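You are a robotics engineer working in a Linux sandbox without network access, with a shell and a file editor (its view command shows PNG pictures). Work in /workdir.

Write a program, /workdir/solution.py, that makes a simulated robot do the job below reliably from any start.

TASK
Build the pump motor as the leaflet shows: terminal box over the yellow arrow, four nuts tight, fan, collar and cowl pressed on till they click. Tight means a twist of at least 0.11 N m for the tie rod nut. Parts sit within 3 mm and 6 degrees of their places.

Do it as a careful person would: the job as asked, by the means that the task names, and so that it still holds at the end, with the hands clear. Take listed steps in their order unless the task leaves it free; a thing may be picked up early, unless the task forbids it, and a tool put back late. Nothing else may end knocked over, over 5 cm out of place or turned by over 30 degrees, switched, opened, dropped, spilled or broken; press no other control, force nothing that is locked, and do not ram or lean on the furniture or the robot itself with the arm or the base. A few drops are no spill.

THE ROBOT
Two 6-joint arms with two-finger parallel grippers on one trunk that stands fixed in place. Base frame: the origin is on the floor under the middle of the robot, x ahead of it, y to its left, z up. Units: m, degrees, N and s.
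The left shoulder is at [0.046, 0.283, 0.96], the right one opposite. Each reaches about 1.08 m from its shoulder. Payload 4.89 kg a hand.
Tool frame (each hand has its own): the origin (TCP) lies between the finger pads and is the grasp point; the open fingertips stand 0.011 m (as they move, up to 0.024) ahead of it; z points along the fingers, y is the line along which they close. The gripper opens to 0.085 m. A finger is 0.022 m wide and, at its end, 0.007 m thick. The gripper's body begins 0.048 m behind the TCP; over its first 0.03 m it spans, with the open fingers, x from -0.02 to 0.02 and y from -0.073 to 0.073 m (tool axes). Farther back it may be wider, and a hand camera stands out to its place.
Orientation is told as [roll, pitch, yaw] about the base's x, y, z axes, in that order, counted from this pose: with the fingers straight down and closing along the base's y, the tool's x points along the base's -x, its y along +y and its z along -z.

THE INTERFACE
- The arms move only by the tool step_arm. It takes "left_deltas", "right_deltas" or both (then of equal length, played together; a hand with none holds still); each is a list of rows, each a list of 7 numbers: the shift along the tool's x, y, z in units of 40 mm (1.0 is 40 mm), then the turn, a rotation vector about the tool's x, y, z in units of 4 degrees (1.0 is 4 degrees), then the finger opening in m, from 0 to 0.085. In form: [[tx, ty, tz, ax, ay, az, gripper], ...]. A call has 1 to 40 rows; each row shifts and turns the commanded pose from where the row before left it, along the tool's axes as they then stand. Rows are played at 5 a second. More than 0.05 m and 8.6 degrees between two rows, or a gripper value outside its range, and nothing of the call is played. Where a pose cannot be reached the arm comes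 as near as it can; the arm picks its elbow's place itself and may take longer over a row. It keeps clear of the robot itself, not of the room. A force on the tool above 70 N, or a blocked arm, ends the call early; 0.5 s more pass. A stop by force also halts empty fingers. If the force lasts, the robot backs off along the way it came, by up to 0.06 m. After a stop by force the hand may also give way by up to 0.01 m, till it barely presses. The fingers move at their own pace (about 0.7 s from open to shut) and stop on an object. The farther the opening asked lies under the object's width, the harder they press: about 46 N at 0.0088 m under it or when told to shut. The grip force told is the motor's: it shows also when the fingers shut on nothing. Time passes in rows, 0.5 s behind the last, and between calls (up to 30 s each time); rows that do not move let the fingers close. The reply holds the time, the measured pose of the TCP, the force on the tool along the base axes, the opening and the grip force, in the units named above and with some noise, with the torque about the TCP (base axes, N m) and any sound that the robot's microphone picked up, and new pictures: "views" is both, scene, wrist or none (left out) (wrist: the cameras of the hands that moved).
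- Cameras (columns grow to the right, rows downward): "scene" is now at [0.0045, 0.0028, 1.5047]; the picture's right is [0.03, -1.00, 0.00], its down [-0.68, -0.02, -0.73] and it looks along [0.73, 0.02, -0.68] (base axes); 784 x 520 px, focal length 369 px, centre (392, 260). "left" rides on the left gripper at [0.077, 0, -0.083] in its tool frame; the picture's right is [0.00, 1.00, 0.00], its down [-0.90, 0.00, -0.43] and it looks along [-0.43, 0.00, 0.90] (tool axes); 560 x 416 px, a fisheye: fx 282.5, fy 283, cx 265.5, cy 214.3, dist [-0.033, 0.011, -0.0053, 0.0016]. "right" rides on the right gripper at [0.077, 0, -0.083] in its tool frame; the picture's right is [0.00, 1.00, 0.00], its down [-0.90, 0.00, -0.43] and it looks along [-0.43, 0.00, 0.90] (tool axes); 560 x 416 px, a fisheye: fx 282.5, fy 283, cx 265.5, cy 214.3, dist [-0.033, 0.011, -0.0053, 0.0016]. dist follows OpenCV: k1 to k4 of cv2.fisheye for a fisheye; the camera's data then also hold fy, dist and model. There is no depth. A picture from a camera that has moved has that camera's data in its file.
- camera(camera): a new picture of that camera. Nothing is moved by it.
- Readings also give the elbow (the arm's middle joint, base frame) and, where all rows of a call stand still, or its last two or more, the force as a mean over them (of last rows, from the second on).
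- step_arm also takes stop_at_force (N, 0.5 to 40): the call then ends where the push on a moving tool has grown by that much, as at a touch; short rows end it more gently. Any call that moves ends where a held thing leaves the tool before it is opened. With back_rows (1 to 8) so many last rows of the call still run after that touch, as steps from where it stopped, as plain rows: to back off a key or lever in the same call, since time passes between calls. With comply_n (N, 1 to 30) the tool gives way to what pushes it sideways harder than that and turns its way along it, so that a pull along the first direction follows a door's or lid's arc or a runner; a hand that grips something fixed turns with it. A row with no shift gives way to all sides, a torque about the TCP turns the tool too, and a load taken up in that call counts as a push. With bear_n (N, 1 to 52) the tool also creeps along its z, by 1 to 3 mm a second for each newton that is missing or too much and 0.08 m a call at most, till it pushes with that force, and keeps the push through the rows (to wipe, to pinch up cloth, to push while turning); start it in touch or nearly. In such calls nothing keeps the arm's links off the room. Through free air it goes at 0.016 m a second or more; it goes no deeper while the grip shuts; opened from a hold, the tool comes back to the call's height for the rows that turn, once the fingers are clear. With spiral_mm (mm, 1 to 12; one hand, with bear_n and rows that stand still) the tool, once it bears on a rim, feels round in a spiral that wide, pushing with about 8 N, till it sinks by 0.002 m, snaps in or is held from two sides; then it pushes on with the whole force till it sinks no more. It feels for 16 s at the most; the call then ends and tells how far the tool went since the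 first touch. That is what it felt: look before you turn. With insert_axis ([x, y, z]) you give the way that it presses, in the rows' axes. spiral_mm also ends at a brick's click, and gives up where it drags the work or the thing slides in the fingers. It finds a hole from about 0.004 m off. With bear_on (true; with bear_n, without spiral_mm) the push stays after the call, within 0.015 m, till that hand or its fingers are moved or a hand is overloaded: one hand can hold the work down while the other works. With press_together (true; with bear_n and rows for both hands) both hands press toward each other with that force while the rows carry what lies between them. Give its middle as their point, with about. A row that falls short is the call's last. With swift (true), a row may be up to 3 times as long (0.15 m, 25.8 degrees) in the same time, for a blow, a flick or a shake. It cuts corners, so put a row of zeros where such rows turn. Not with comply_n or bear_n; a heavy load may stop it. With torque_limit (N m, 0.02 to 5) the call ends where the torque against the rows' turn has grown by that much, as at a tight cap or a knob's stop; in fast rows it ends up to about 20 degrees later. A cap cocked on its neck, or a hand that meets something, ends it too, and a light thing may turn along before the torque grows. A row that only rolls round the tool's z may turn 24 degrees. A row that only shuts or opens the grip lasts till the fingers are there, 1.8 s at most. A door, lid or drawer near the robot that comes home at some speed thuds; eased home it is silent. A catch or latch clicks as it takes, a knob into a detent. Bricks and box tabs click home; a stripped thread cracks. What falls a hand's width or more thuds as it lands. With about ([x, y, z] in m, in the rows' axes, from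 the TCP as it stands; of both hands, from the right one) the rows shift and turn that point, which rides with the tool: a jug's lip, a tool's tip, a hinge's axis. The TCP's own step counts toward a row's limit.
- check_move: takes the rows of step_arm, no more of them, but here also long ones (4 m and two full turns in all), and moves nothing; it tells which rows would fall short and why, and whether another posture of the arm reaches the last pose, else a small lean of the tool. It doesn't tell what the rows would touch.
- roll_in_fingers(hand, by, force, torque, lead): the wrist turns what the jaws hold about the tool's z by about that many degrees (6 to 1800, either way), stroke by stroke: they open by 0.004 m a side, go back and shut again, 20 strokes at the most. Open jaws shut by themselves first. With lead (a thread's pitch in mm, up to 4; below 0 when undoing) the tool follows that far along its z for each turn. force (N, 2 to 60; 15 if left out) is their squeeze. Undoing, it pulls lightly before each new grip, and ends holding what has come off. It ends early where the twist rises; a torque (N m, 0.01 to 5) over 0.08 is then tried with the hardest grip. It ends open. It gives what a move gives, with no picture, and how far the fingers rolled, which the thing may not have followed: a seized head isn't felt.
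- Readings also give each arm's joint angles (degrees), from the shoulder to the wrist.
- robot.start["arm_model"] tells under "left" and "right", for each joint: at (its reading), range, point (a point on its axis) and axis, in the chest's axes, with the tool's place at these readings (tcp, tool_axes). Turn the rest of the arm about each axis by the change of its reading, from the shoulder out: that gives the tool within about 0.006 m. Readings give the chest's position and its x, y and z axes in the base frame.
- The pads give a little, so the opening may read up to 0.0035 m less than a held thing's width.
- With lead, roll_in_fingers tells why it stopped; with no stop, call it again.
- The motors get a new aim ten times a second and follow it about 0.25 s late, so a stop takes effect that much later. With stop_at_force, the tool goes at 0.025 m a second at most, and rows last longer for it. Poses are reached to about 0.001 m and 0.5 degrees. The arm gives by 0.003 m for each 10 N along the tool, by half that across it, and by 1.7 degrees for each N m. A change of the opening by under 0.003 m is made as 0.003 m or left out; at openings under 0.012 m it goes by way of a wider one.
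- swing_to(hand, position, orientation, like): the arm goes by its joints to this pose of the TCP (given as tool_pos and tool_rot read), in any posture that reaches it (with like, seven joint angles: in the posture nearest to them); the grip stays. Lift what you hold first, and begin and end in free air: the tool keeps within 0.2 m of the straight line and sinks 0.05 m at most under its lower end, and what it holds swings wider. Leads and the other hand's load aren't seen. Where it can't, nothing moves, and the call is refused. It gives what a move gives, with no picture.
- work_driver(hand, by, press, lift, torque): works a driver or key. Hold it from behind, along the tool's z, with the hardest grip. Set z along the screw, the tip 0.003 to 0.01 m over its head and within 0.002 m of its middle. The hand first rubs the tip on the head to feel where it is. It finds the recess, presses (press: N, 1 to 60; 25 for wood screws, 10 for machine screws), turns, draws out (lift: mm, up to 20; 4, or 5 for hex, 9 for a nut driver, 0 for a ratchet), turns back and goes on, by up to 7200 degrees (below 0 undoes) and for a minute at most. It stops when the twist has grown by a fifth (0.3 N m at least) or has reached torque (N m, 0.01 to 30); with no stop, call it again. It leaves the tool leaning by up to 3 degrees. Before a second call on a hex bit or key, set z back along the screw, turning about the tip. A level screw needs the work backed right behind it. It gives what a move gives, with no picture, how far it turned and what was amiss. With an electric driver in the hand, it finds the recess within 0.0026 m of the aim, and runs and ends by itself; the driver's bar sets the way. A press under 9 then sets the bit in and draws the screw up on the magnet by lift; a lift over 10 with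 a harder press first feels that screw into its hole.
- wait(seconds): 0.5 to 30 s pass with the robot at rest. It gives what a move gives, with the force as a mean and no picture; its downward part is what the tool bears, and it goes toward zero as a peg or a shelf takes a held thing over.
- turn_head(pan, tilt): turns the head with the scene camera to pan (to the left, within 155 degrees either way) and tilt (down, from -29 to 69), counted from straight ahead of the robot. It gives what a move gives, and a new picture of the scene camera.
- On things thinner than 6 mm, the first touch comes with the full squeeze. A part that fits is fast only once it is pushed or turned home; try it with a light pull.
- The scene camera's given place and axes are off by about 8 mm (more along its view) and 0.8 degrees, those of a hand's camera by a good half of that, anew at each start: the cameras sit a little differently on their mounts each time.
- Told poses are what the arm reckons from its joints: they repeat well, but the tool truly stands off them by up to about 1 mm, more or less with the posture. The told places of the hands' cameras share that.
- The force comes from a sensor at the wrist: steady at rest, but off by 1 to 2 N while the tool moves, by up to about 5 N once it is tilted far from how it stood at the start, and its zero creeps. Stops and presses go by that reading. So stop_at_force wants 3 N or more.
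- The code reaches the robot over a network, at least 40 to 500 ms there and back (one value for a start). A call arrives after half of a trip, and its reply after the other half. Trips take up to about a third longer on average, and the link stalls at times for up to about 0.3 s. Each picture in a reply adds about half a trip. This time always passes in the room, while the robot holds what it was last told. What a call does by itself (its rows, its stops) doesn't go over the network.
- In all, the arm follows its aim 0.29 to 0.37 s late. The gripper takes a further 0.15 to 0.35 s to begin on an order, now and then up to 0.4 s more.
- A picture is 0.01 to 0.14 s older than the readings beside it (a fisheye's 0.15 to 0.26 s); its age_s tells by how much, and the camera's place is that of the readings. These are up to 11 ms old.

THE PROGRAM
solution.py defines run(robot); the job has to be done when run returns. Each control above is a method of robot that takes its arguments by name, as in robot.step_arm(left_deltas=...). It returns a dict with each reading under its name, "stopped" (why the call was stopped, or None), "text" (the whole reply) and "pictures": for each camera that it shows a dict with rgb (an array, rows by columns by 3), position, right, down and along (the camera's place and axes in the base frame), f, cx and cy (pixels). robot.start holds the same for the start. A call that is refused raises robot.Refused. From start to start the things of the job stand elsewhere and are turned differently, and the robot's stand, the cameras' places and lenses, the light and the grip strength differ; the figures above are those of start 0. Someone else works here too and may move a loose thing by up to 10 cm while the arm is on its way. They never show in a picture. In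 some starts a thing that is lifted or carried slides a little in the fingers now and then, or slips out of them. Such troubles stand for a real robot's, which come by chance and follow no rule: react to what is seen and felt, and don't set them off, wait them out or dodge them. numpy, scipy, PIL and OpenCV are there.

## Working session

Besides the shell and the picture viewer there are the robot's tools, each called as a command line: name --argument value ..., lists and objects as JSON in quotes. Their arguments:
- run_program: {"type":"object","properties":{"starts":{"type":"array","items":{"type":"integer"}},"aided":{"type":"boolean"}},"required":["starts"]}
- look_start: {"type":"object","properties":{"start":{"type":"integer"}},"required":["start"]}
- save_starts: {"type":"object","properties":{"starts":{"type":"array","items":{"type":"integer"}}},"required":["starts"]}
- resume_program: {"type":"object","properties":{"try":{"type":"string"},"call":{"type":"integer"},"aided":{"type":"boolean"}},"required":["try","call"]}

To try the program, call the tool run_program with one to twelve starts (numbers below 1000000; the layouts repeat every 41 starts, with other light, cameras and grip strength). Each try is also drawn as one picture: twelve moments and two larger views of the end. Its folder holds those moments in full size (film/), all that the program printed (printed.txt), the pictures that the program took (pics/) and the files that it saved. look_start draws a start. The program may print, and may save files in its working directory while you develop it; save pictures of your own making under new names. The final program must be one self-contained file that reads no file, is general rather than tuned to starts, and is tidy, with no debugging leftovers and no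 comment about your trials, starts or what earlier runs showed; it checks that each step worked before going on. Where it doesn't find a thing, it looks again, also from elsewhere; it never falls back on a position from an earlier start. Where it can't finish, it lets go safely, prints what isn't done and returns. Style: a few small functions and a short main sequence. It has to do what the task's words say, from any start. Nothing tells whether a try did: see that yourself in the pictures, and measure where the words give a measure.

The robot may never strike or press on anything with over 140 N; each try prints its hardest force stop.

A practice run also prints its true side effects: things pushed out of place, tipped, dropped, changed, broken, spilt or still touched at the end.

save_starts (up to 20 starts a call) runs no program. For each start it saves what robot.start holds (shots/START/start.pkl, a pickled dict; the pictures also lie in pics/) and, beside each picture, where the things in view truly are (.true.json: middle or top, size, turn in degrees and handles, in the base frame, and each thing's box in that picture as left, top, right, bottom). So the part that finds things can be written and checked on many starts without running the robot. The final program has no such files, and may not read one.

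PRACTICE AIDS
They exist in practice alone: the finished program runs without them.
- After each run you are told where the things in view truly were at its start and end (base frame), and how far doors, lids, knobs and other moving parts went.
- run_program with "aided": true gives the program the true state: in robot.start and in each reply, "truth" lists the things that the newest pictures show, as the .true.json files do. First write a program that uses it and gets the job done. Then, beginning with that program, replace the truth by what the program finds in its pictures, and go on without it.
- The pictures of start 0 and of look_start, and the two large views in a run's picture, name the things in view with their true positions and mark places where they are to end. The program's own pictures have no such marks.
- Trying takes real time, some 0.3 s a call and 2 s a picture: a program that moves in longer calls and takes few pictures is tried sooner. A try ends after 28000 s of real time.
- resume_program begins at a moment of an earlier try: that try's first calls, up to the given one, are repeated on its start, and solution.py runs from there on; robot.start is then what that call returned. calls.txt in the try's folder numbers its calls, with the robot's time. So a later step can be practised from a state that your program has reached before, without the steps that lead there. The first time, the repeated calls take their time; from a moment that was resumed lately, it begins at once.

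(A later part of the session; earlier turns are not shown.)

View /tmp/m.png

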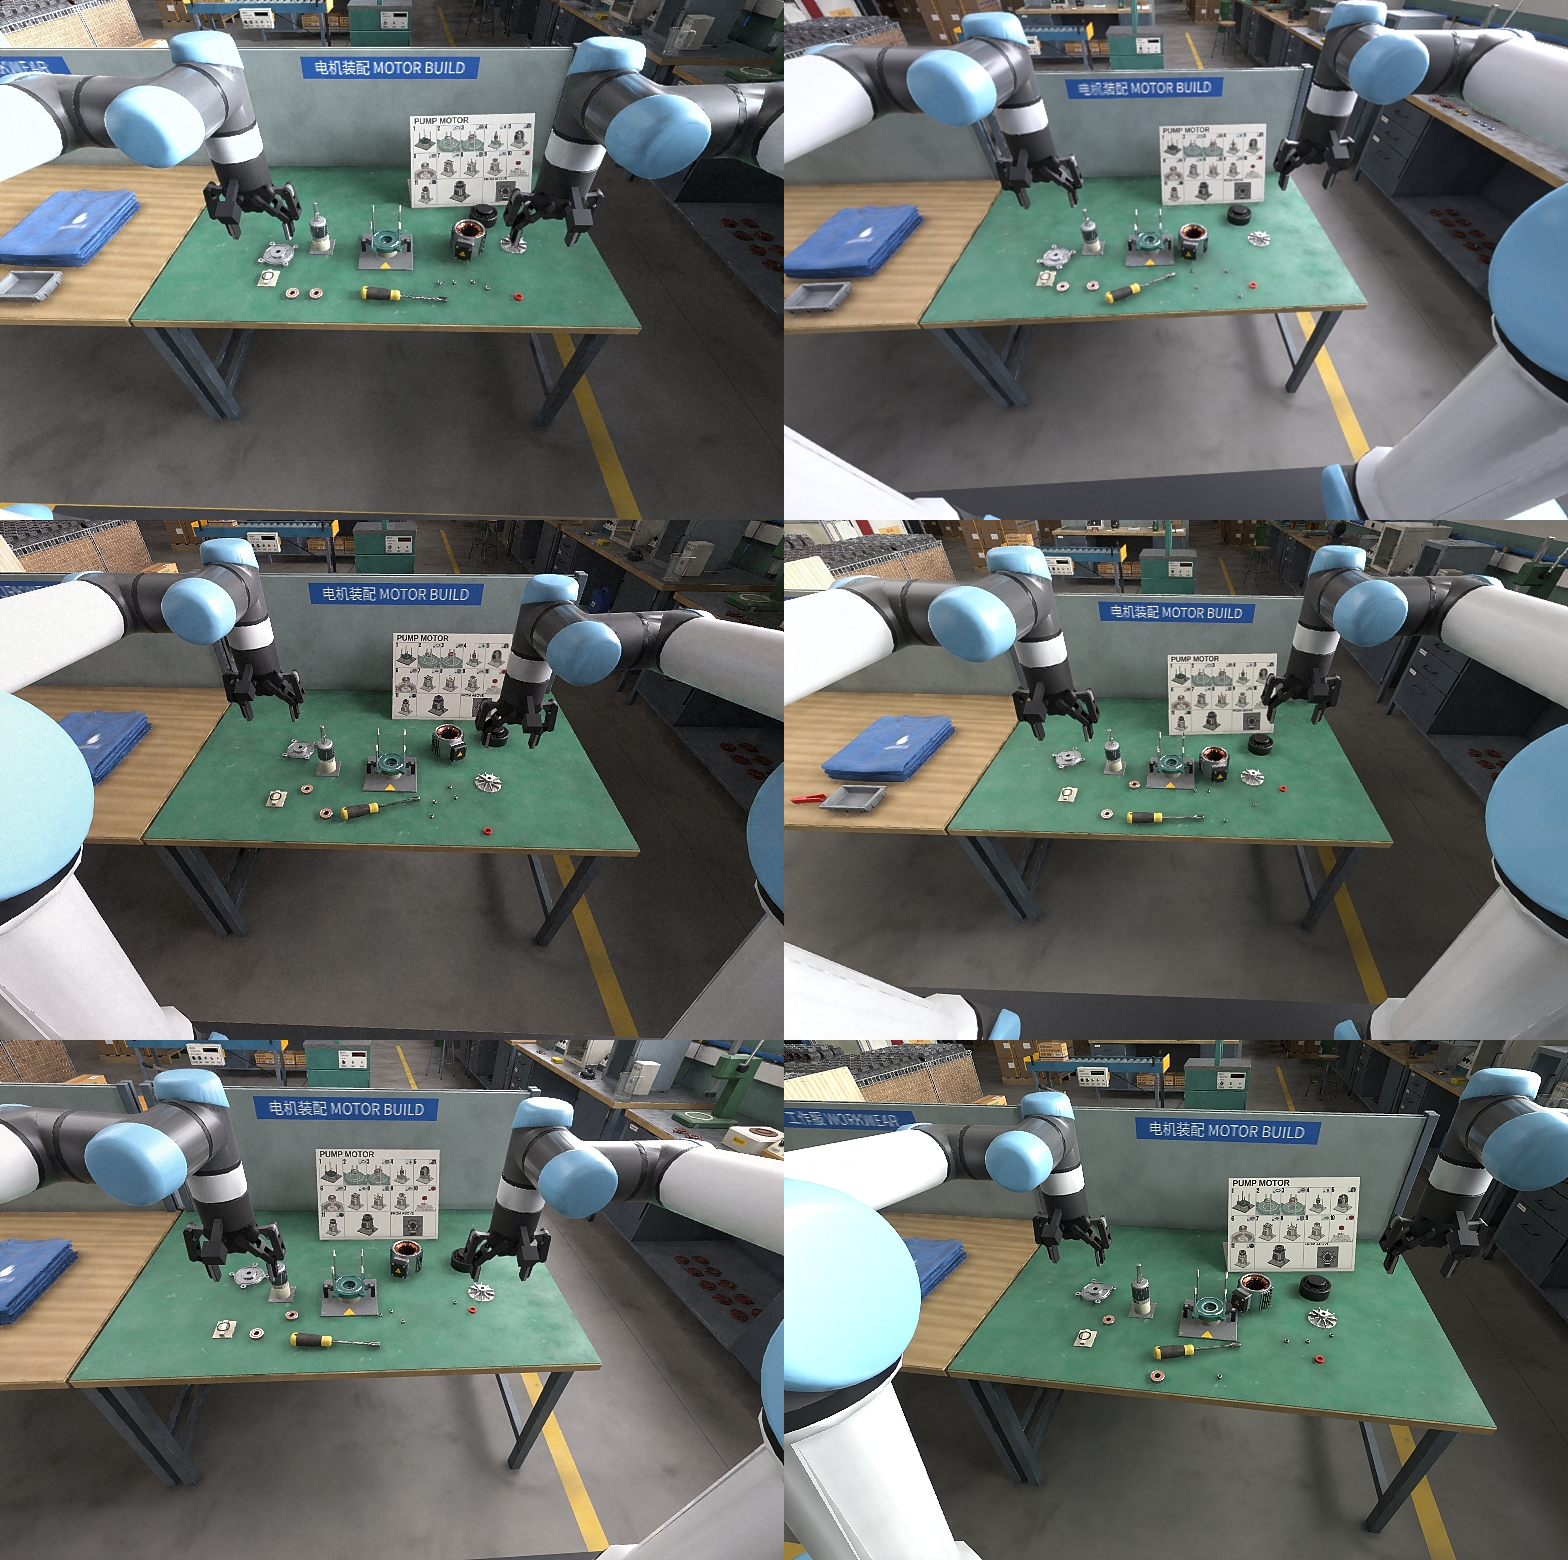

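View /tmp/c.png

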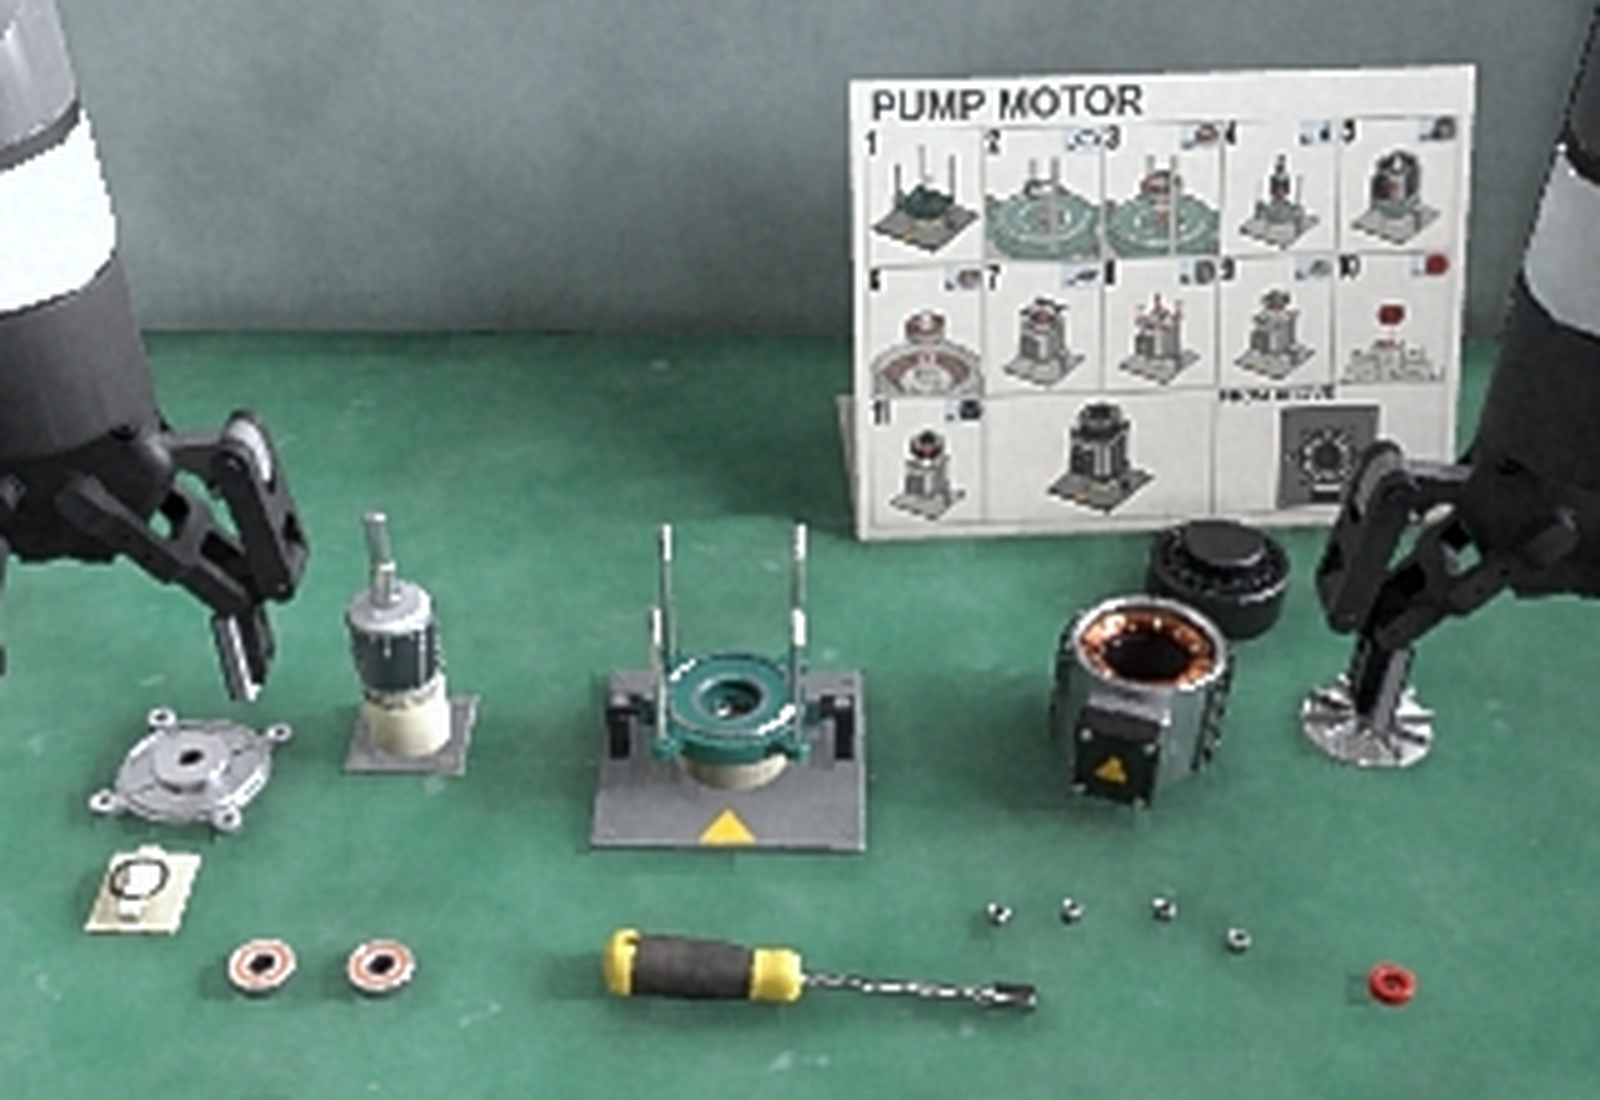

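look_start --start 5

```text
time_s: 0.0
left_tool_pos: [0.6365, 0.3035, 1.0725]
left_tool_rot: [0.0, -0.1, 0.0]
left_ft_force: [0.0, 0.0, 0.0]
left_torque: [0.0, 0.0, 0.0]
left_gripper_width: 0.0852
left_finger_force: 0.0
left_joint angles: [-1.8, 11.6, 0.0, 87.6, 99.2, 90.0, -1.8]
left_elbow: [0.145, 0.416, 1.376]
right_tool_pos: [0.6159, -0.324, 1.1138]
right_tool_rot: [0.0, 0.0, 0.0]
right_ft_force: [0.0, 0.0, 0.0]
right_torque: [0.0, 0.0, 0.0]
right_gripper_width: 0.0852
right_finger_force: 0.1
right_joint angles: [-3.9, 7.7, 0.0, 86.0, 93.7, 90.0, -3.9]
right_elbow: [0.1169, -0.4171, 1.3809]
chest position: [0.0, 0.0, 0.9602]
chest axes: [[1.0, -0.0002, 0.0], [0.0002, 1.0, 0.0], [0.0, 0.0, 1.0]]
head pan, tilt: [8.3, 40.1]
pictures: runs/003_start5/pics/000_scene.png, runs/003_start5/pics/000_right.png, runs/003_start5/pics/000_left.png
```

```bash
cd /workdir; python3 -c "
import json,glob,pickle
import numpy as np
names={}
for s in range(40):
    for c in ['scene','left','right']:
        for t in json.load(open(f'shots/{s}/pics/000_{c}.true.json'))['things']:
            names.setdefault(t['name'],t)
    d=pickle.load(open(f'shots/{s}/start.pkl','rb'))
    p=d['pictures']
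    print(s,d['left_tool_pos'],d['right_tool_pos'],d['left_tool_rot'],d['chest position'],d['head pan, tilt'],p['scene']['position'],p['scene']['f'],p['left']['f'],p['left']['cx'],p['right']['f'],p['right']['cx'])
for n,t in names.items(): print(t)
" | cut -c1-260 | sed -n '1,12p;41,60p'; python3 -c "import cv2,scipy,numpy; print(cv2.__version__,scipy.__version__,numpy.__version__)"; pip list 2>/dev/null
```

```text
0 [0.5074, 0.2386, 1.0936] [0.5032, -0.2459, 1.0873] [0.0, 0.0, 0.0] [-0.0, 0.0001, 0.9599] [1.8, 43.0] [0.0045 0.0028 1.5047] 368.7 282.5 265.5 282.5 265.5
1 [0.5657, 0.2165, 1.1361] [0.5932, -0.3084, 1.1435] [-0.1, -0.1, 0.0] [0.0001, 0.0, 0.9598] [-2.7, 43.1] [ 0.0044 -0.0043  1.5046] 322.9 282.5 265.5 282.5 265.5
2 [0.6254, 0.2724, 1.1021] [0.6032, -0.2097, 1.0607] [0.0, 0.0, 0.0] [-0.0, -0.0001, 0.9601] [1.1, 43.1] [0.0043 0.0018 1.5045] 363.9 282.5 265.5 282.5 265.5
3 [0.5101, 0.2323, 1.1365] [0.5995, -0.231, 1.1294] [0.0, 0.0, 0.0] [-0.0, 0.0001, 0.9601] [1.9, 43.0] [0.0061 0.003  1.5032] 331.7 282.5 265.5 282.5 265.5
4 [0.5252, 0.1962, 1.0914] [0.5533, -0.2611, 1.0582] [0.0, 0.0, 0.0] [0.0001, -0.0001, 0.96] [-2.8, 42.1] [ 0.0052 -0.0044  1.5062] 383.9 282.5 265.5 282.5 265.5
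5 [0.6365, 0.3035, 1.0725] [0.6159, -0.324, 1.1138] [0.0, -0.1, 0.0] [0.0, 0.0, 0.9602] [8.3, 40.1] [0.006  0.0134 1.5095] 395.8 282.5 265.5 282.5 265.5
6 [0.5715, 0.2616, 1.0951] [0.5291, -0.1848, 1.0523] [0.0, 0.0, 0.0] [0.0, 0.0001, 0.9598] [5.7, 42.9] [0.0042 0.009  1.5049] 352.8 282.5 265.5 282.5 265.5
7 [0.5079, 0.2372, 1.1206] [0.6143, -0.2816, 1.1043] [0.0, 0.1, -0.1] [0.0001, 0.0, 0.96] [2.9, 36.2] [0.0097 0.0049 1.5158] 389.8 282.5 265.5 282.5 265.5
8 [0.6682, 0.3788, 1.0998] [0.5379, -0.1552, 1.1068] [0.0, 0.0, 0.0] [-0.0001, -0.0, 0.9601] [0.7, 42.3] [5.2000e-03 1.1000e-03 1.5059e+00] 382.0 282.5 265.5 282.5 265.5
9 [0.5277, 0.1888, 1.0531] [0.6283, -0.2536, 1.0647] [0.0, 0.0, 0.0] [-0.0, 0.0002, 0.9597] [8.0, 38.5] [0.0072 0.0131 1.512 ] 319.5 282.5 265.5 282.5 265.5
10 [0.565, 0.2106, 1.1532] [0.6538, -0.2906, 1.0851] [0.0, 0.0, 0.0] [0.0, 0.0001, 0.96] [-0.6, 42.9] [ 4.600e-03 -9.000e-04  1.505e+00] 352.2 282.5 265.5 282.5 265.5
11 [0.6237, 0.2513, 1.0501] [0.6122, -0.2746, 1.0603] [0.0, 0.0, 0.0] [0.0001, 0.0001, 0.9601] [2.8, 42.1] [0.0052 0.0045 1.5062] 399.8 282.5 265.5 282.5 265.5
{'name': 'wave washer', 'centre': [0.73, 0.37, 0.755], 'size': [0.034, 0.034, 0.002], 'yaw': -90.0, 'tilt': 0, 'foot_top_z': [0.754, 0.756], 'box': [262, 271, 274, 280]}
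{'name': 'orange-sealed bearing', 'centre': [0.672, 0.224, 0.745], 'size': [0.035, 0.035, 0.011], 'yaw': -96.0, 'tilt': 0, 'foot_top_z': [0.74, 0.751], 'box': [310, 288, 323, 300]}
{'name': 'motor rotor', 'centre': [0.87, 0.24, 0.825], 'size': [0.051, 0.051, 0.16], 'yaw': -90.0, 'tilt': 0, 'foot_top_z': [0.745, 0.905], 'box': [309, 202, 328, 240]}
{'name': 'upright stator housing', 'centre': [0.864, -0.203, 0.778], 'size': [0.104, 0.128, 0.076], 'yaw': -109.0, 'tilt': 0, 'foot_top_z': [0.74, 0.816], 'box': [450, 219, 487, 262]}
{'name': 'rear end shield', 'centre': [0.828, 0.364, 0.749], 'size': [0.094, 0.094, 0.019], 'yaw': -100.0, 'tilt': 0, 'foot_top_z': [0.74, 0.759], 'box': [258, 242, 299, 267]}
{'name': 'cooling fan', 'centre': [0.889, -0.355, 0.751], 'size': [0.078, 0.078, 0.022], 'yaw': -91.0, 'tilt': 0, 'foot_top_z': [0.74, 0.762], 'box': [500, 235, 527, 254]}
{'name': 'fan collar', 'centre': [0.672, -0.32, 0.744], 'size': [0.022, 0.022, 0.008], 'yaw': -84.0, 'tilt': 0, 'foot_top_z': [0.74, 0.748], 'box': [514, 293, 523, 301]}
{'name': 'fan cowl', 'centre': [1.017, -0.279, 0.765], 'size': [0.092, 0.092, 0.05], 'yaw': -93.0, 'tilt': 0, 'foot_top_z': [0.74, 0.79], 'box': [469, 204, 498, 229]}
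{'name': 'nut driver', 'centre': [0.664, -0.013, 0.755], 'size': [0.229, 0.034, 0.03], 'yaw': -94.0, 'tilt': 0, 'foot_top_z': [0.74, 0.77], 'handles': [[0.668, 0.054, 0.755]], 'box': [361, 286, 447, 303]}
{'name': 'tie rod nut', 'centre': [0.624, -0.232, 0.745], 'size': [0.012, 0.01, 0.009], 'yaw': -30.0, 'tilt': 0, 'foot_top_z': [0.74, 0.749]}
4.12.0 1.16.1 2.3.5
```

View /workdir/runs/003_start5/pics/000_scene.png

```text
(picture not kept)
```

```bash
mkdir -p /workdir/dev; cd /workdir; cat > dev/base0.py <<'EOF'
import numpy as np, cv2
from scipy.spatial.transform import Rotation as Rot
R0 = np.diag([-1., 1., -1.])
def ori(yaw=0., pitch=0., roll=0.):
    return Rot.from_euler('xyz', [roll, pitch, yaw], degrees=True).as_matrix() @ R0
class Arm:
    def __init__(s, robot, side):
        s.robot, s.side = robot, side
        s.take(robot.start); s.grip = 0.085
    def take(s, r):
        s.r = r
        s.p = np.array(r[s.side + '_tool_pos'], float)
        a = r[s.side + '_tool_rot']
        s.R = ori(a[2], a[1], a[0])
        return r
    def rows(s, p, R, grip, step=0.04, turn=8., p0=None, Ra=None, n=None):
        p0 = s.p if p0 is None else p0; Ra = s.R if Ra is None else Ra
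        rv = Rot.from_matrix(Ra.T @ R).as_rotvec()
        n = n or int(max(1, np.ceil(np.linalg.norm(p - p0) / step), np.ceil(np.degrees(np.linalg.norm(rv)) / turn)))
        out = []
        for i in range(n):
            Ri = Ra @ Rot.from_rotvec(rv * i / n).as_matrix()
            out.append([*(Ri.T @ (p - p0) / n / 0.04), *(np.degrees(rv) / n / 4), grip])
        return [[float(x) for x in r] for r in out]
    def go(s, p=None, R=None, grip=None, step=0.04, still=0, **kw):
        p = s.p if p is None else np.array(p, float); R = s.R if R is None else R
        if grip is not None: s.grip = grip
        rows = s.rows(p, R, s.grip, step) + [[0.] * 6 + [s.grip]] * still
        while rows:
            r = s.take(s.robot.step_arm(**{s.side + '_deltas': rows[:40]}, **kw)); rows = rows[40:]
            if r['stopped']: print('STOP', r['stopped']); break
        return r
    def look(s):
        return s.robot.camera(camera=s.side)['pictures'][s.side]
EOF
cat dev/base0.py > solution.py; cat >> solution.py <<'EOF'
def run(robot):
    L, Rr = Arm(robot, 'left'), Arm(robot, 'right')
    def cam_at(A, c, yaw, tilt):
        # camera at c, looking 'tilt' degrees forward from straight down
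        R = ori(yaw, -(tilt - 25.5))
        r = A.go(np.array(c) - R @ np.array([0.077, 0, -0.083]), R, still=2)
        print(A.side, c, yaw, tilt, A.p, r[A.side+'_tool_rot'], r[A.side + '_joint angles'], r['time_s'])
        return A.look()
    r = Rr.go([0.6, -0.2, 1.1], grip=0.085)
    print(r['text'])
    cam_at(Rr, [0.90, -0.2, 1.02], 0, 75)
    cam_at(Rr, [0.96, -0.12, 0.99], 0, 85)
    cam_at(Rr, [0.96, -0.2, 0.99], 0, 85)
    cam_at(Rr, [0.96, -0.28, 0.99], 0, 85)
    cam_at(Rr, [0.95, -0.12, 0.92], 0, 90)
    cam_at(Rr, [0.95, -0.2, 0.92], 0, 90)
    cam_at(Rr, [0.95, -0.28, 0.92], 0, 90)
EOF
python3 -c "
import pickle,numpy as np
p=pickle.load(open('shots/0/start.pkl','rb'))['pictures']['scene']
def ray(u,v): return p['along']+p['right']*(u-p['cx'])/p['f']+p['down']*(v-p['cy'])/p['f']
def at(u,v,z): r=ray(u,v); return p['position']+r*(z-p['position'][2])/r[2]
print(at(412,208,.74),at(533,205,.74),at(358,270,.745),at(413,270,.745),at(360,234,.745), at(200,167,.74), at(130,323,.74), at(640,328,.74))
for z in [.9,.95,1.0]: print(at(410,116,z),at(535,113,z))
"
```

```text
[ 1.09872136 -0.03547401  0.74      ] [ 1.13083633 -0.47329408  0.74      ] [0.7722767  0.12606286 0.745     ] [ 0.77720023 -0.03528357  0.745     ] [0.93958954 0.13593068 0.745     ] [1.36697697 0.844687   0.74      ] [0.56596149 0.69347842 0.74      ] [ 0.58997953 -0.60914998  0.74      ]
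[ 1.52686267 -0.02520784  0.9       ] [ 1.57463214 -0.54982116  0.9       ]
[ 1.40098515 -0.02289199  0.95      ] [ 1.44480477 -0.50412733  0.95      ]
[ 1.27510764 -0.02057615  1.        ] [ 1.31497741 -0.4584335   1.        ]
```

```bash
cd /workdir; cat dev/base0.py > solution.py; cat >> solution.py <<'EOF'
def run(robot):
    L, Rr = Arm(robot, 'left'), Arm(robot, 'right')
    def cam_at(A, c, yaw, tilt):
        R = ori(yaw, -(tilt - 25.5))
        r = A.go(np.array(c) - R @ np.array([0.077, 0, -0.083]), R, still=2)
        print(A.side, c, yaw, tilt, A.p, r[A.side+'_tool_rot'], r[A.side + '_joint angles'], r['time_s'])
        return A.look()
    r = Rr.go([0.6, -0.2, 1.1], grip=0.085)
    print(r['text']); print(r.keys())
    cam_at(Rr, [0.90, -0.25, 1.0], 0, 75)
    cam_at(Rr, [0.99, -0.12, 0.97], 0, 80)
    cam_at(Rr, [0.99, -0.25, 0.97], 0, 80)
    cam_at(Rr, [0.99, -0.38, 0.97], 0, 80)
    cam_at(Rr, [0.98, -0.38, 0.90], 0, 80)
    cam_at(Rr, [0.98, -0.25, 0.90], 0, 80)
    cam_at(Rr, [0.98, -0.12, 0.90], 0, 80)
EOF
```

```text
(no output)
```

run_program --starts '[0]' --aided true

```text
start 0: the program ran to its end; ended at 20 s after 15 calls; force stops 0; side effects: none; picture: runs/004_start0/film.png
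truly, at the start (base frame, m): wave washer middle [0.73, 0.37, 0.755], turned -90.0 degrees; orange-sealed bearing middle [0.672, 0.224, 0.745], turned -96.0 degrees; orange-sealed bearing middle [0.671, 0.288, 0.745], turned -119.0 degrees; motor rotor middle [0.87, 0.24, 0.825], turned -90.0 degrees; upright stator housing middle [0.864, -0.203, 0.778], turned -109.0 degrees; rear end shield middle [0.828, 0.364, 0.749], turned -100.0 degrees; cooling fan middle [0.889, -0.355, 0.751], turned -91.0 degrees; fan collar middle [0.672, -0.32, 0.744], turned -84.0 degrees; fan cowl middle [1.017, -0.279, 0.765], turned -93.0 degrees; nut driver middle [0.664, -0.013, 0.755], turned -94.0 degrees
truly, at the end (base frame, m): wave washer middle [0.73, 0.37, 0.755], turned -90.0 degrees; orange-sealed bearing middle [0.672, 0.224, 0.745], turned -96.0 degrees; orange-sealed bearing middle [0.671, 0.288, 0.745], turned -119.0 degrees; motor rotor middle [0.87, 0.24, 0.825], turned -90.0 degrees; upright stator housing middle [0.864, -0.203, 0.778], turned -109.0 degrees; rear end shield middle [0.828, 0.364, 0.749], turned -100.0 degrees; cooling fan middle [0.889, -0.355, 0.751], turned -91.0 degrees; fan collar middle [0.672, -0.32, 0.744], turned -84.0 degrees; fan cowl middle [1.017, -0.279, 0.765], turned -93.0 degrees; leaflet middle [1.192, -0.244, 0.873], turned -86.0 degrees
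time_s: 1.5
left_tool_pos: [0.5075, 0.2387, 1.0936]
left_tool_rot: [0.0, 0.0, 0.0]
left_ft_force: [0.2, 0.1, 0.0]
left_torque: [0.0, 0.03, -0.01]
left_gripper_width: 0.0851
left_finger_force: 0.0
left_joint angles: [6.0, -3.4, 0.0, 100.6, 97.2, 90.0, 5.9]
left_elbow: [0.0337, 0.4159, 1.3841]
right_tool_pos: [0.5998, -0.1995, 1.0995]
right_tool_rot: [-0.1, 0.2, 0.0]
right_ft_force: [0.2, 0.0, 0.6]
right_torque: [0.0, 0.0, -0.01]
right_gripper_width: 0.0851
right_finger_force: 0.1
right_joint angles: [8.9, 10.5, 0.0, 84.7, 95.1, 90.0, 8.9]
right_elbow: [0.136, -0.4011, 1.3779]
right joints allow a turn about the tool's z of: [160.0, -180.0]
chest position: [0.0001, 0.0001, 0.9599]
chest axes: [[1.0, 0.0001, -0.0001], [-0.0001, 1.0, 0.0], [0.0001, 0.0, 1.0]]
head pan, tilt: [1.8, 43.0]
dict_keys(['stopped', 'text', 'time_s', 'left_tool_pos', 'left_tool_rot', 'left_ft_force', 'left_torque', 'left_gripper_width', 'left_finger_force', 'left_joint angles', 'left_elbow', 'right_tool_pos', 'right_tool_rot', 'right_ft_force', 'right_torque', 'right_gripper_width', 'right_finger_force', 'right_joint angles', 'right_elbow', "right joints allow a turn about the tool's z of", 'chest position', 'chest axes', 'head pan, tilt', 'truth', 'pictures'])
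right [0.9, -0.25, 1.0] 0 75 [ 1.0135 -0.251   1.0063] [0.4, -49.4, -0.4] [2.6, 53.2, 0.0, 55.6, 158.2, 91.8, 1.9] 5.0
right [0.99, -0.12, 0.97] 0 80 [ 1.0905 -0.1362  0.9871] [-0.1, -53.9, 0.1] [10.0, 83.1, 0.0, 1.2, 137.9, 98.1, 5.9] 7.3
right [0.99, -0.25, 0.97] 0 80 [ 1.1025 -0.2495  0.9852] [0.1, -55.0, 0.1] [2.4, 72.1, 0.0, 25.0, 152.0, 91.8, 1.3] 9.7
right [0.99, -0.38, 0.97] 0 80 [ 1.1027 -0.3798  0.9841] [0.0, -54.4, 0.2] [-6.4, 67.7, 0.0, 33.6, 155.6, 84.6, -3.8] 12.2
right [0.98, -0.38, 0.9] 0 80 [ 1.0922 -0.3801  0.9146] [0.0, -54.5, -0.3] [-6.4, 69.7, 0.0, 40.3, 164.2, 85.1, -3.5] 14.5
right [0.98, -0.25, 0.9] 0 80 [ 1.0922 -0.25    0.9146] [0.0, -54.4, 0.2] [2.4, 73.2, 0.0, 32.9, 160.5, 91.8, 1.3] 17.1
right [0.98, -0.12, 0.9] 0 80 [ 1.0902 -0.1204  0.9137] [0.0, -54.5, 0.2] [11.0, 87.1, 0.0, 4.0, 145.1, 98.8, 6.3] 19.9
```

```bash
cd /workdir; ls runs/004_start0 runs/004_start0/*/; cat runs/004_start0/calls.txt | cut -c1-200 | head -5; cat > dev/mont.py <<'EOF'
import sys,cv2,numpy as np
# mont.py out cols scale files...
out,cols,sc=sys.argv[1],int(sys.argv[2]),float(sys.argv[3])
ims=[]
for f in sys.argv[4:]:
    im=cv2.imread(f); im=cv2.resize(im,None,fx=sc,fy=sc,interpolation=cv2.INTER_CUBIC if sc>=1 else cv2.INTER_AREA)
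    cv2.putText(im,f.split('/')[-1][:30],(3,14),0,0.5,(0,255,255),1); ims.append(im)
h=max(i.shape[0] for i in ims); w=max(i.shape[1] for i in ims)
rows=(len(ims)+cols-1)//cols
M=np.zeros((rows*h,cols*w,3),np.uint8)
for k,im in enumerate(ims): M[(k//cols)*h:(k//cols)*h+im.shape[0],(k%cols)*w:(k%cols)*w+im.shape[1]]=im
cv2.imwrite(out,M)
EOF
python3 dev/mont.py /tmp/m.png 3 1.0 $(ls runs/004_start0/pics/*right.png | tail -7)
```

```text
runs/004_start0:
calls.txt
film
film.png
pics
printed.txt
solution.py

runs/004_start0/film/:
00_0s.png
01_0s.png
02_5s.png
03_5s.png
04_5s.png
05_12s.png
06_12s.png
07_17s.png
08_17s.png
09_17s.png
10_20s.png
11_20s.png

runs/004_start0/pics/:
000_left.json
000_left.png
000_right.json
000_right.png
000_scene.json
000_scene.png
004_right.json
004_right.png
006_right.json
006_right.png
008_right.json
008_right.png
011_right.json
011_right.png
013_right.json
013_right.png
015_right.json
015_right.png
018_right.json
018_right.png
1 1.5 s step_arm
2 5.0 s step_arm
3 5.3 s camera
4 7.3 s step_arm
5 7.6 s camera
```

View /tmp/m.png

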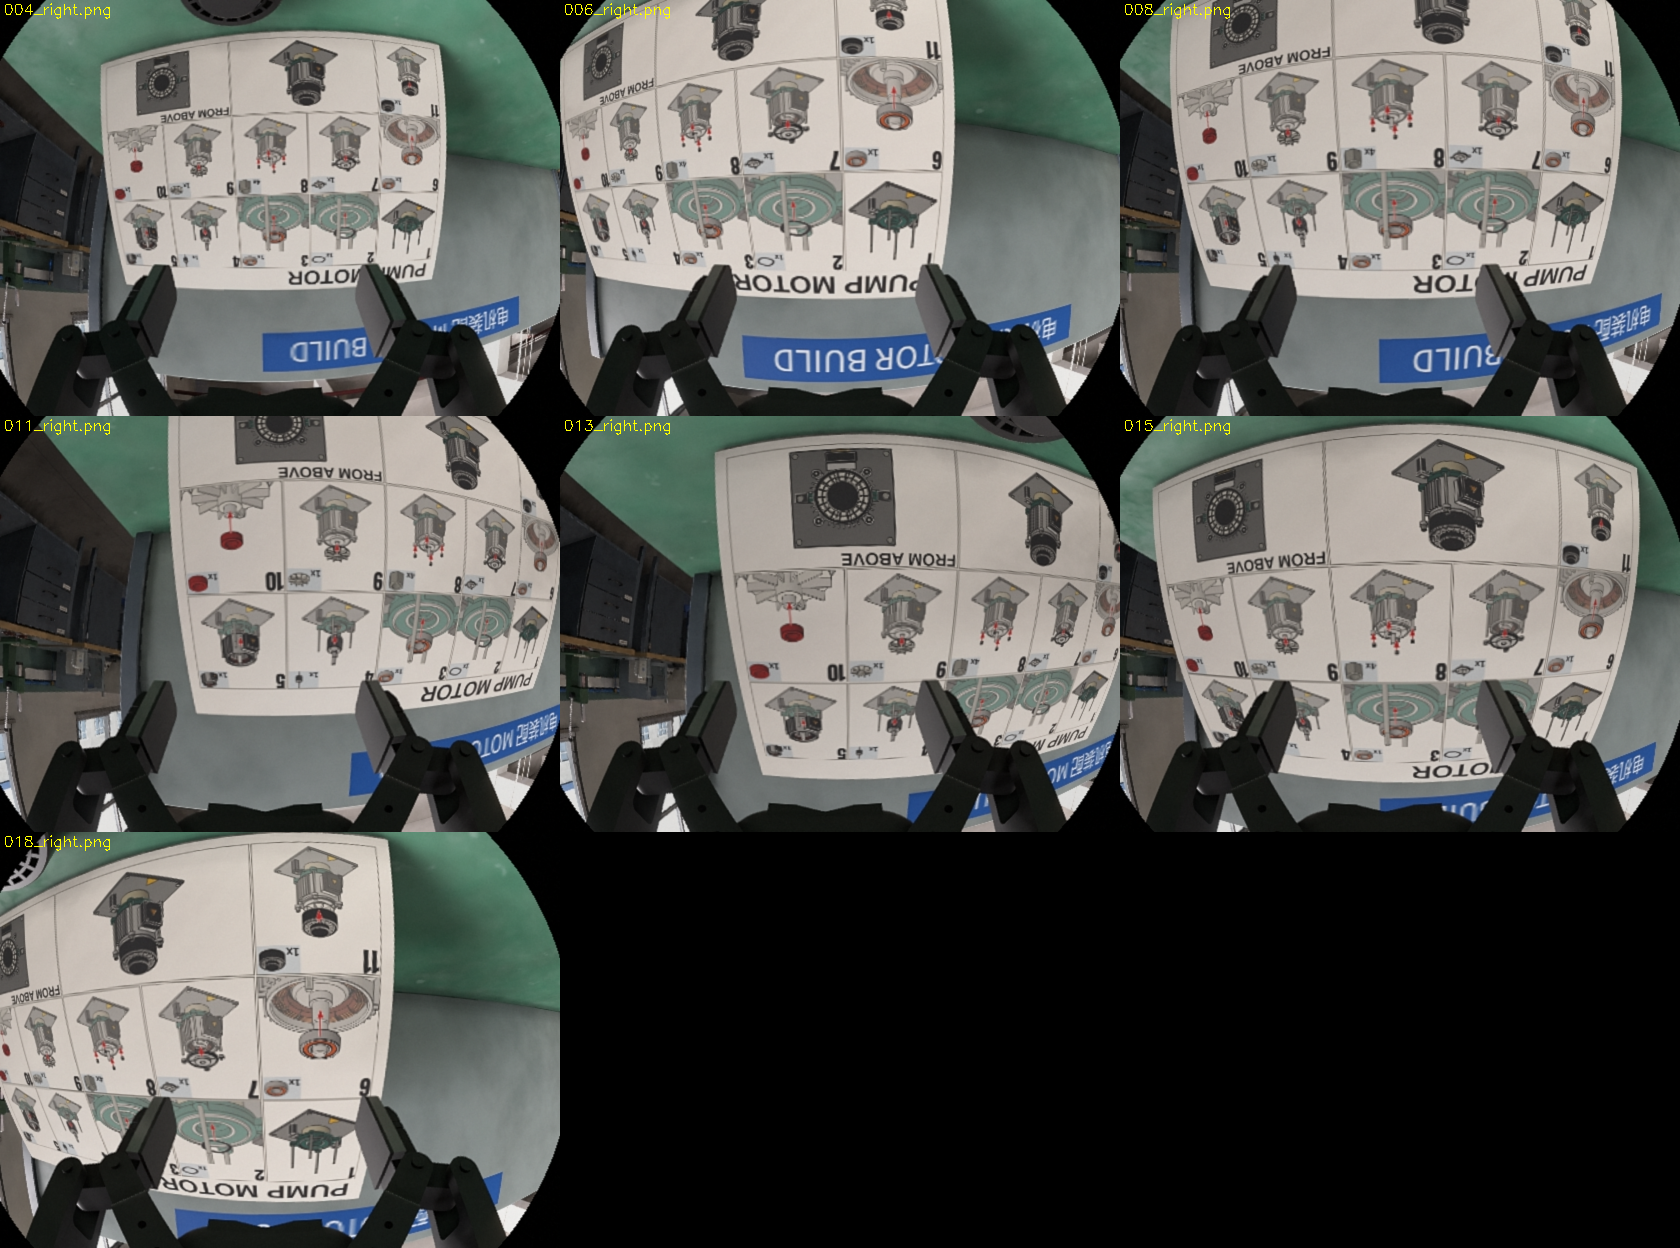

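```bash
cd /workdir; python3 -c "
import cv2,numpy as np
P='runs/004_start0/pics/'
def c(n,x0,y0,x1,y1,s=3):
    im=cv2.imread(P+n+'_right.png')[y0:y1,x0:x1][::-1,::-1]
    return cv2.resize(im,(800,int(800*(y1-y0)/(x1-x0))),interpolation=cv2.INTER_CUBIC)
a=np.vstack([c('006',130,50,400,270),c('018',90,0,400,270)])
b=np.vstack([c('011',180,60,470,280),c('015',60,10,400,270)])
h=max(len(a),len(b)); M=np.zeros((h,1600,3),np.uint8); M[:len(a),:800]=a; M[:len(b),800:]=b
cv2.imwrite('/tmp/m.png',M)"
```

```text
(no output)
```

View /tmp/m.png

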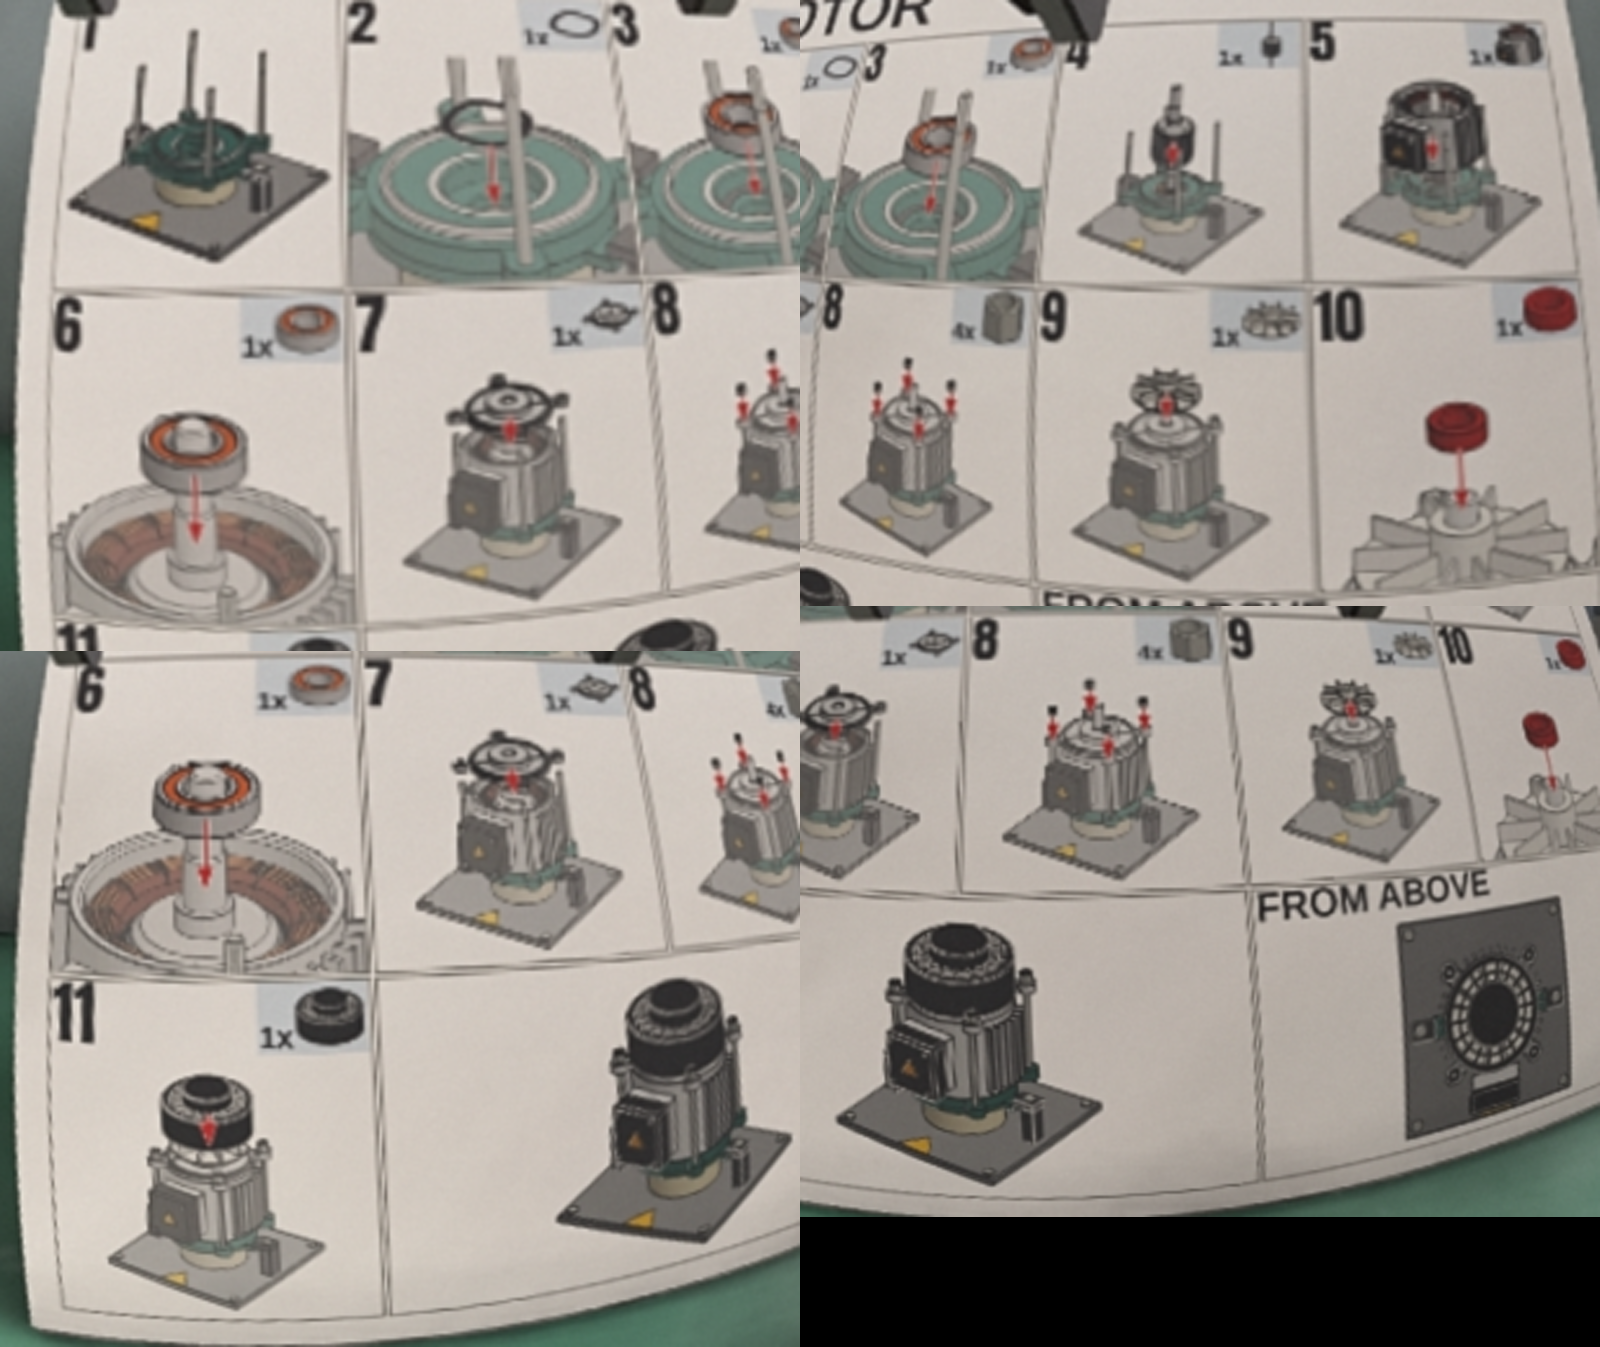

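```bash
cd /workdir; cat dev/base0.py > solution.py; cat >> solution.py <<'EOF'
import pickle
def run(robot):
    L, Rr = Arm(robot, 'left'), Arm(robot, 'right')
    log = []
    def view(A, name, target, dist, yaw, tilt, off=8, safe=0.98):
        # the camera looks at target from dist, 'tilt' degrees off the vertical
        R = ori(yaw, -(tilt + off - 25.5))
        t = np.radians(tilt); y = np.radians(yaw)
        d = np.array([np.sin(t) * np.cos(y), np.sin(t) * np.sin(y), -np.cos(t)])
        p = np.array(target) - d * dist - R @ np.array([0.077, 0, -0.083])
        if safe:
            A.go([A.p[0], A.p[1], max(A.p[2], safe)])
            A.go([p[0], p[1], max(p[2], safe)], R)
        r = A.go(p, R, still=3)
        pic = A.look()
        print(len(log), name, A.side, np.round(p, 3), np.round(A.p - p, 4), r[A.side+'_tool_rot'], r['time_s'])
        log.append(dict(name=name, side=A.side, p=A.p, R=A.R, pic=pic))
    J = [0.855, 0.05, 0.79]
    view(L, 'jig', J, 0.25, 0, 0)
    view(L, 'jig', J, 0.21, 0, 25)
    view(L, 'jig', J, 0.22, -80, 10)
    view(L, 'jig', J, 0.21, 0, 55)
    view(L, 'rotor', [0.87, 0.24, 0.89], 0.14, 0, 10)
    view(L, 'rotor', [0.87, 0.24, 0.85], 0.16, 0, 65)
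    view(L, 'rotor', [0.87, 0.24, 0.85], 0.16, -70, 65)
    view(L, 'shield', [0.828, 0.364, 0.75], 0.14, 0, 5)
    view(L, 'shield', [0.828, 0.364, 0.75], 0.13, 0, 50)
    view(L, 'washer', [0.73, 0.37, 0.755], 0.12, 0, 5)
    view(L, 'washer', [0.73, 0.37, 0.755], 0.11, 0, 50)
    view(L, 'washer', [0.73, 0.37, 0.755], 0.11, -80, 50)
    view(L, 'bearing', [0.672, 0.224, 0.745], 0.12, 0, 15)
    view(L, 'driver', [0.664, -0.01, 0.745], 0.18, 0, 15)
    L.go([L.p[0], L.p[1], 1.0]); L.go([0.6, 0.35, 1.05], ori())
    S = [0.864, -0.203, 0.79]
    view(Rr, 'stator', S, 0.17, 0, 0)
    view(Rr, 'stator', S, 0.17, 0, 35)
    view(Rr, 'stator', S, 0.17, -19, 65)
    view(Rr, 'stator', S, 0.17, 70, 55)
    view(Rr, 'fan', [0.889, -0.355, 0.75], 0.14, 0, 0)
    view(Rr, 'fan', [0.889, -0.355, 0.75], 0.12, 0, 45)
    view(Rr, 'cowl', [1.017, -0.279, 0.78], 0.15, 0, 5)
    view(Rr, 'cowl', [1.017, -0.279, 0.77], 0.15, 50, 55)
    view(Rr, 'collar', [0.672, -0.32, 0.744], 0.11, 0, 20)
    view(Rr, 'nuts', [0.70, -0.17, 0.744], 0.11, 0, 20)
    view(Rr, 'jig', J, 0.25, 0, 0)
    view(Rr, 'jig', J, 0.22, 80, 25)
    pickle.dump(log, open('log1.pkl', 'wb'))
EOF
```

```text
(no output)
```

run_program --starts '[0]'

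```text
start 0: the program ran to its end; ended at 178 s after 106 calls; force stops 0; side effects: none; picture: runs/005_start0/film.png
truly, at the start (base frame, m): wave washer middle [0.73, 0.37, 0.755], turned -90.0 degrees; orange-sealed bearing middle [0.672, 0.224, 0.745], turned -96.0 degrees; orange-sealed bearing middle [0.671, 0.288, 0.745], turned -119.0 degrees; motor rotor middle [0.87, 0.24, 0.825], turned -90.0 degrees; upright stator housing middle [0.864, -0.203, 0.778], turned -109.0 degrees; rear end shield middle [0.828, 0.364, 0.749], turned -100.0 degrees; cooling fan middle [0.889, -0.355, 0.751], turned -91.0 degrees; fan collar middle [0.672, -0.32, 0.744], turned -84.0 degrees; fan cowl middle [1.017, -0.279, 0.765], turned -93.0 degrees; nut driver middle [0.664, -0.013, 0.755], turned -94.0 degrees
truly, at the end (base frame, m): wave washer middle [0.73, 0.37, 0.755], turned -90.0 degrees; orange-sealed bearing middle [0.617, 0.145, 0.745], turned -92.0 degrees; orange-sealed bearing middle [0.671, 0.288, 0.745], turned -119.0 degrees; motor rotor middle [0.87, 0.24, 0.825], turned -90.0 degrees; upright stator housing middle [0.864, -0.203, 0.778], turned -109.0 degrees; rear end shield middle [0.828, 0.364, 0.749], turned -100.0 degrees; tie rod nut middle [0.719, -0.113, 0.745], turned -115.0 degrees; tie rod nut middle [0.722, -0.154, 0.745], turned -70.0 degrees; tie rod nut middle [0.725, -0.206, 0.745], turned -28.0 degrees; tie rod nut middle [0.701, -0.243, 0.745], turned -85.0 degrees; cooling fan middle [0.889, -0.355, 0.751], turned -91.0 degrees; fan collar middle [0.672, -0.32, 0.744], turned -84.0 degrees; fan cowl middle [1.017, -0.279, 0.765], turned -93.0 degrees; nut driver middle [0.664, -0.013, 0.755],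 turned -94.0 degrees; leaflet middle [1.192, -0.244, 0.873], turned -86.0 degrees
0 jig left [0.903 0.05  0.938] [-0.0947  0.0449  0.0668] [0.0, 13.0, -0.1] 6.0
1 jig left [0.853 0.05  0.908] [ 0.0007 -0.0002  0.    ] [-0.1, -7.9, 0.1] 11.2
2 jig left [0.86  0.023 0.914] [-0.0045  0.0081  0.0384] [2.3, 3.5, -60.0] 17.0
3 jig left [0.795 0.05  0.891] [ 0.0007  0.0006 -0.0003] [0.0, -37.4, -0.2] 23.6
4 rotor left [0.911 0.24  0.936] [-0.0067 -0.0041  0.0216] [0.0, 5.7, 0.1] 29.2
5 rotor left [0.838 0.24  0.918] [-0.0002 -0.0001 -0.0007] [-0.4, -47.4, 0.3] 35.3
6 rotor left [0.859 0.27  0.918] [-0.     -0.0007 -0.0002] [-0.1, -47.4, -69.9] 41.9
7 shield left [0.873 0.364 0.792] [-0.0008  0.0002 -0.0001] [0.2, 12.5, -0.1] 49.6
8 shield left [0.838 0.364 0.805] [ 0.0006 -0.0006 -0.0003] [-0.4, -32.4, 0.2] 56.7
9 washer left [0.777 0.37  0.777] [-0.0004  0.0008 -0.0006] [0.1, 12.5, 0.1] 64.0
10 washer left [0.755 0.37  0.797] [-0.0006 -0.0005 -0.0007] [-0.3, -32.5, -0.2] 71.4
11 washer left [0.734 0.345 0.797] [ 0.0003 -0.0007 -0.0004] [-0.2, -32.8, -79.9] 79.4
12 bearing left [0.714 0.224 0.775] [ 0.0002 -0.0003  0.0007] [0.0, 2.6, 0.1] 87.7
13 driver left [ 0.691 -0.01   0.833] [0.0004 0.001  0.0002] [-0.1, 2.3, 0.1] 94.9
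14 stator right [ 0.912 -0.203  0.858] [-0.0631 -0.0074  0.1215] [0.2, 14.3, 0.1] 105.9
15 stator right [ 0.865 -0.203  0.873] [ 0.0008  0.0009 -0.0002] [0.3, -17.7, 0.0] 111.6
16 stator right [ 0.825 -0.19   0.863] [ 0.      0.0002 -0.0001] [-0.3, -47.5, -19.0] 117.8
17 stator right [ 0.855 -0.229  0.869] [0.0009 0.0004 0.0006] [0.0, -37.7, 69.9] 125.5
18 fan right [ 0.937 -0.355  0.788] [-0.0193  0.025   0.1439] [5.4, 6.7, 14.0] 131.8
19 fan right [ 0.911 -0.355  0.797] [-0.0007  0.0007  0.    ] [-0.1, -27.6, 0.0] 138.0
20 cowl right [ 1.061 -0.279  0.832] [-0.0807 -0.0398  0.1451] [0.0, -8.7, -0.1] 143.3
21 cowl right [ 1.01  -0.288  0.837] [-0.0002 -0.0001 -0.0006] [0.1, -37.5, 50.1] 150.2
22 collar right [ 0.715 -0.32   0.768] [-0.0004 -0.001  -0.0006] [-0.4, -2.3, -0.2] 157.7
23 nuts right [ 0.743 -0.17   0.768] [ 0.0012 -0.0001  0.0003] [0.2, -2.7, 0.2] 164.8
24 jig right [0.903 0.05  0.938] [-0.0757 -0.104   0.0412] [0.2, 7.6, -0.1] 170.7
25 jig right [0.854 0.044 0.917] [0.0002 0.     0.0003] [-0.1, -7.8, 79.7] 177.3
```

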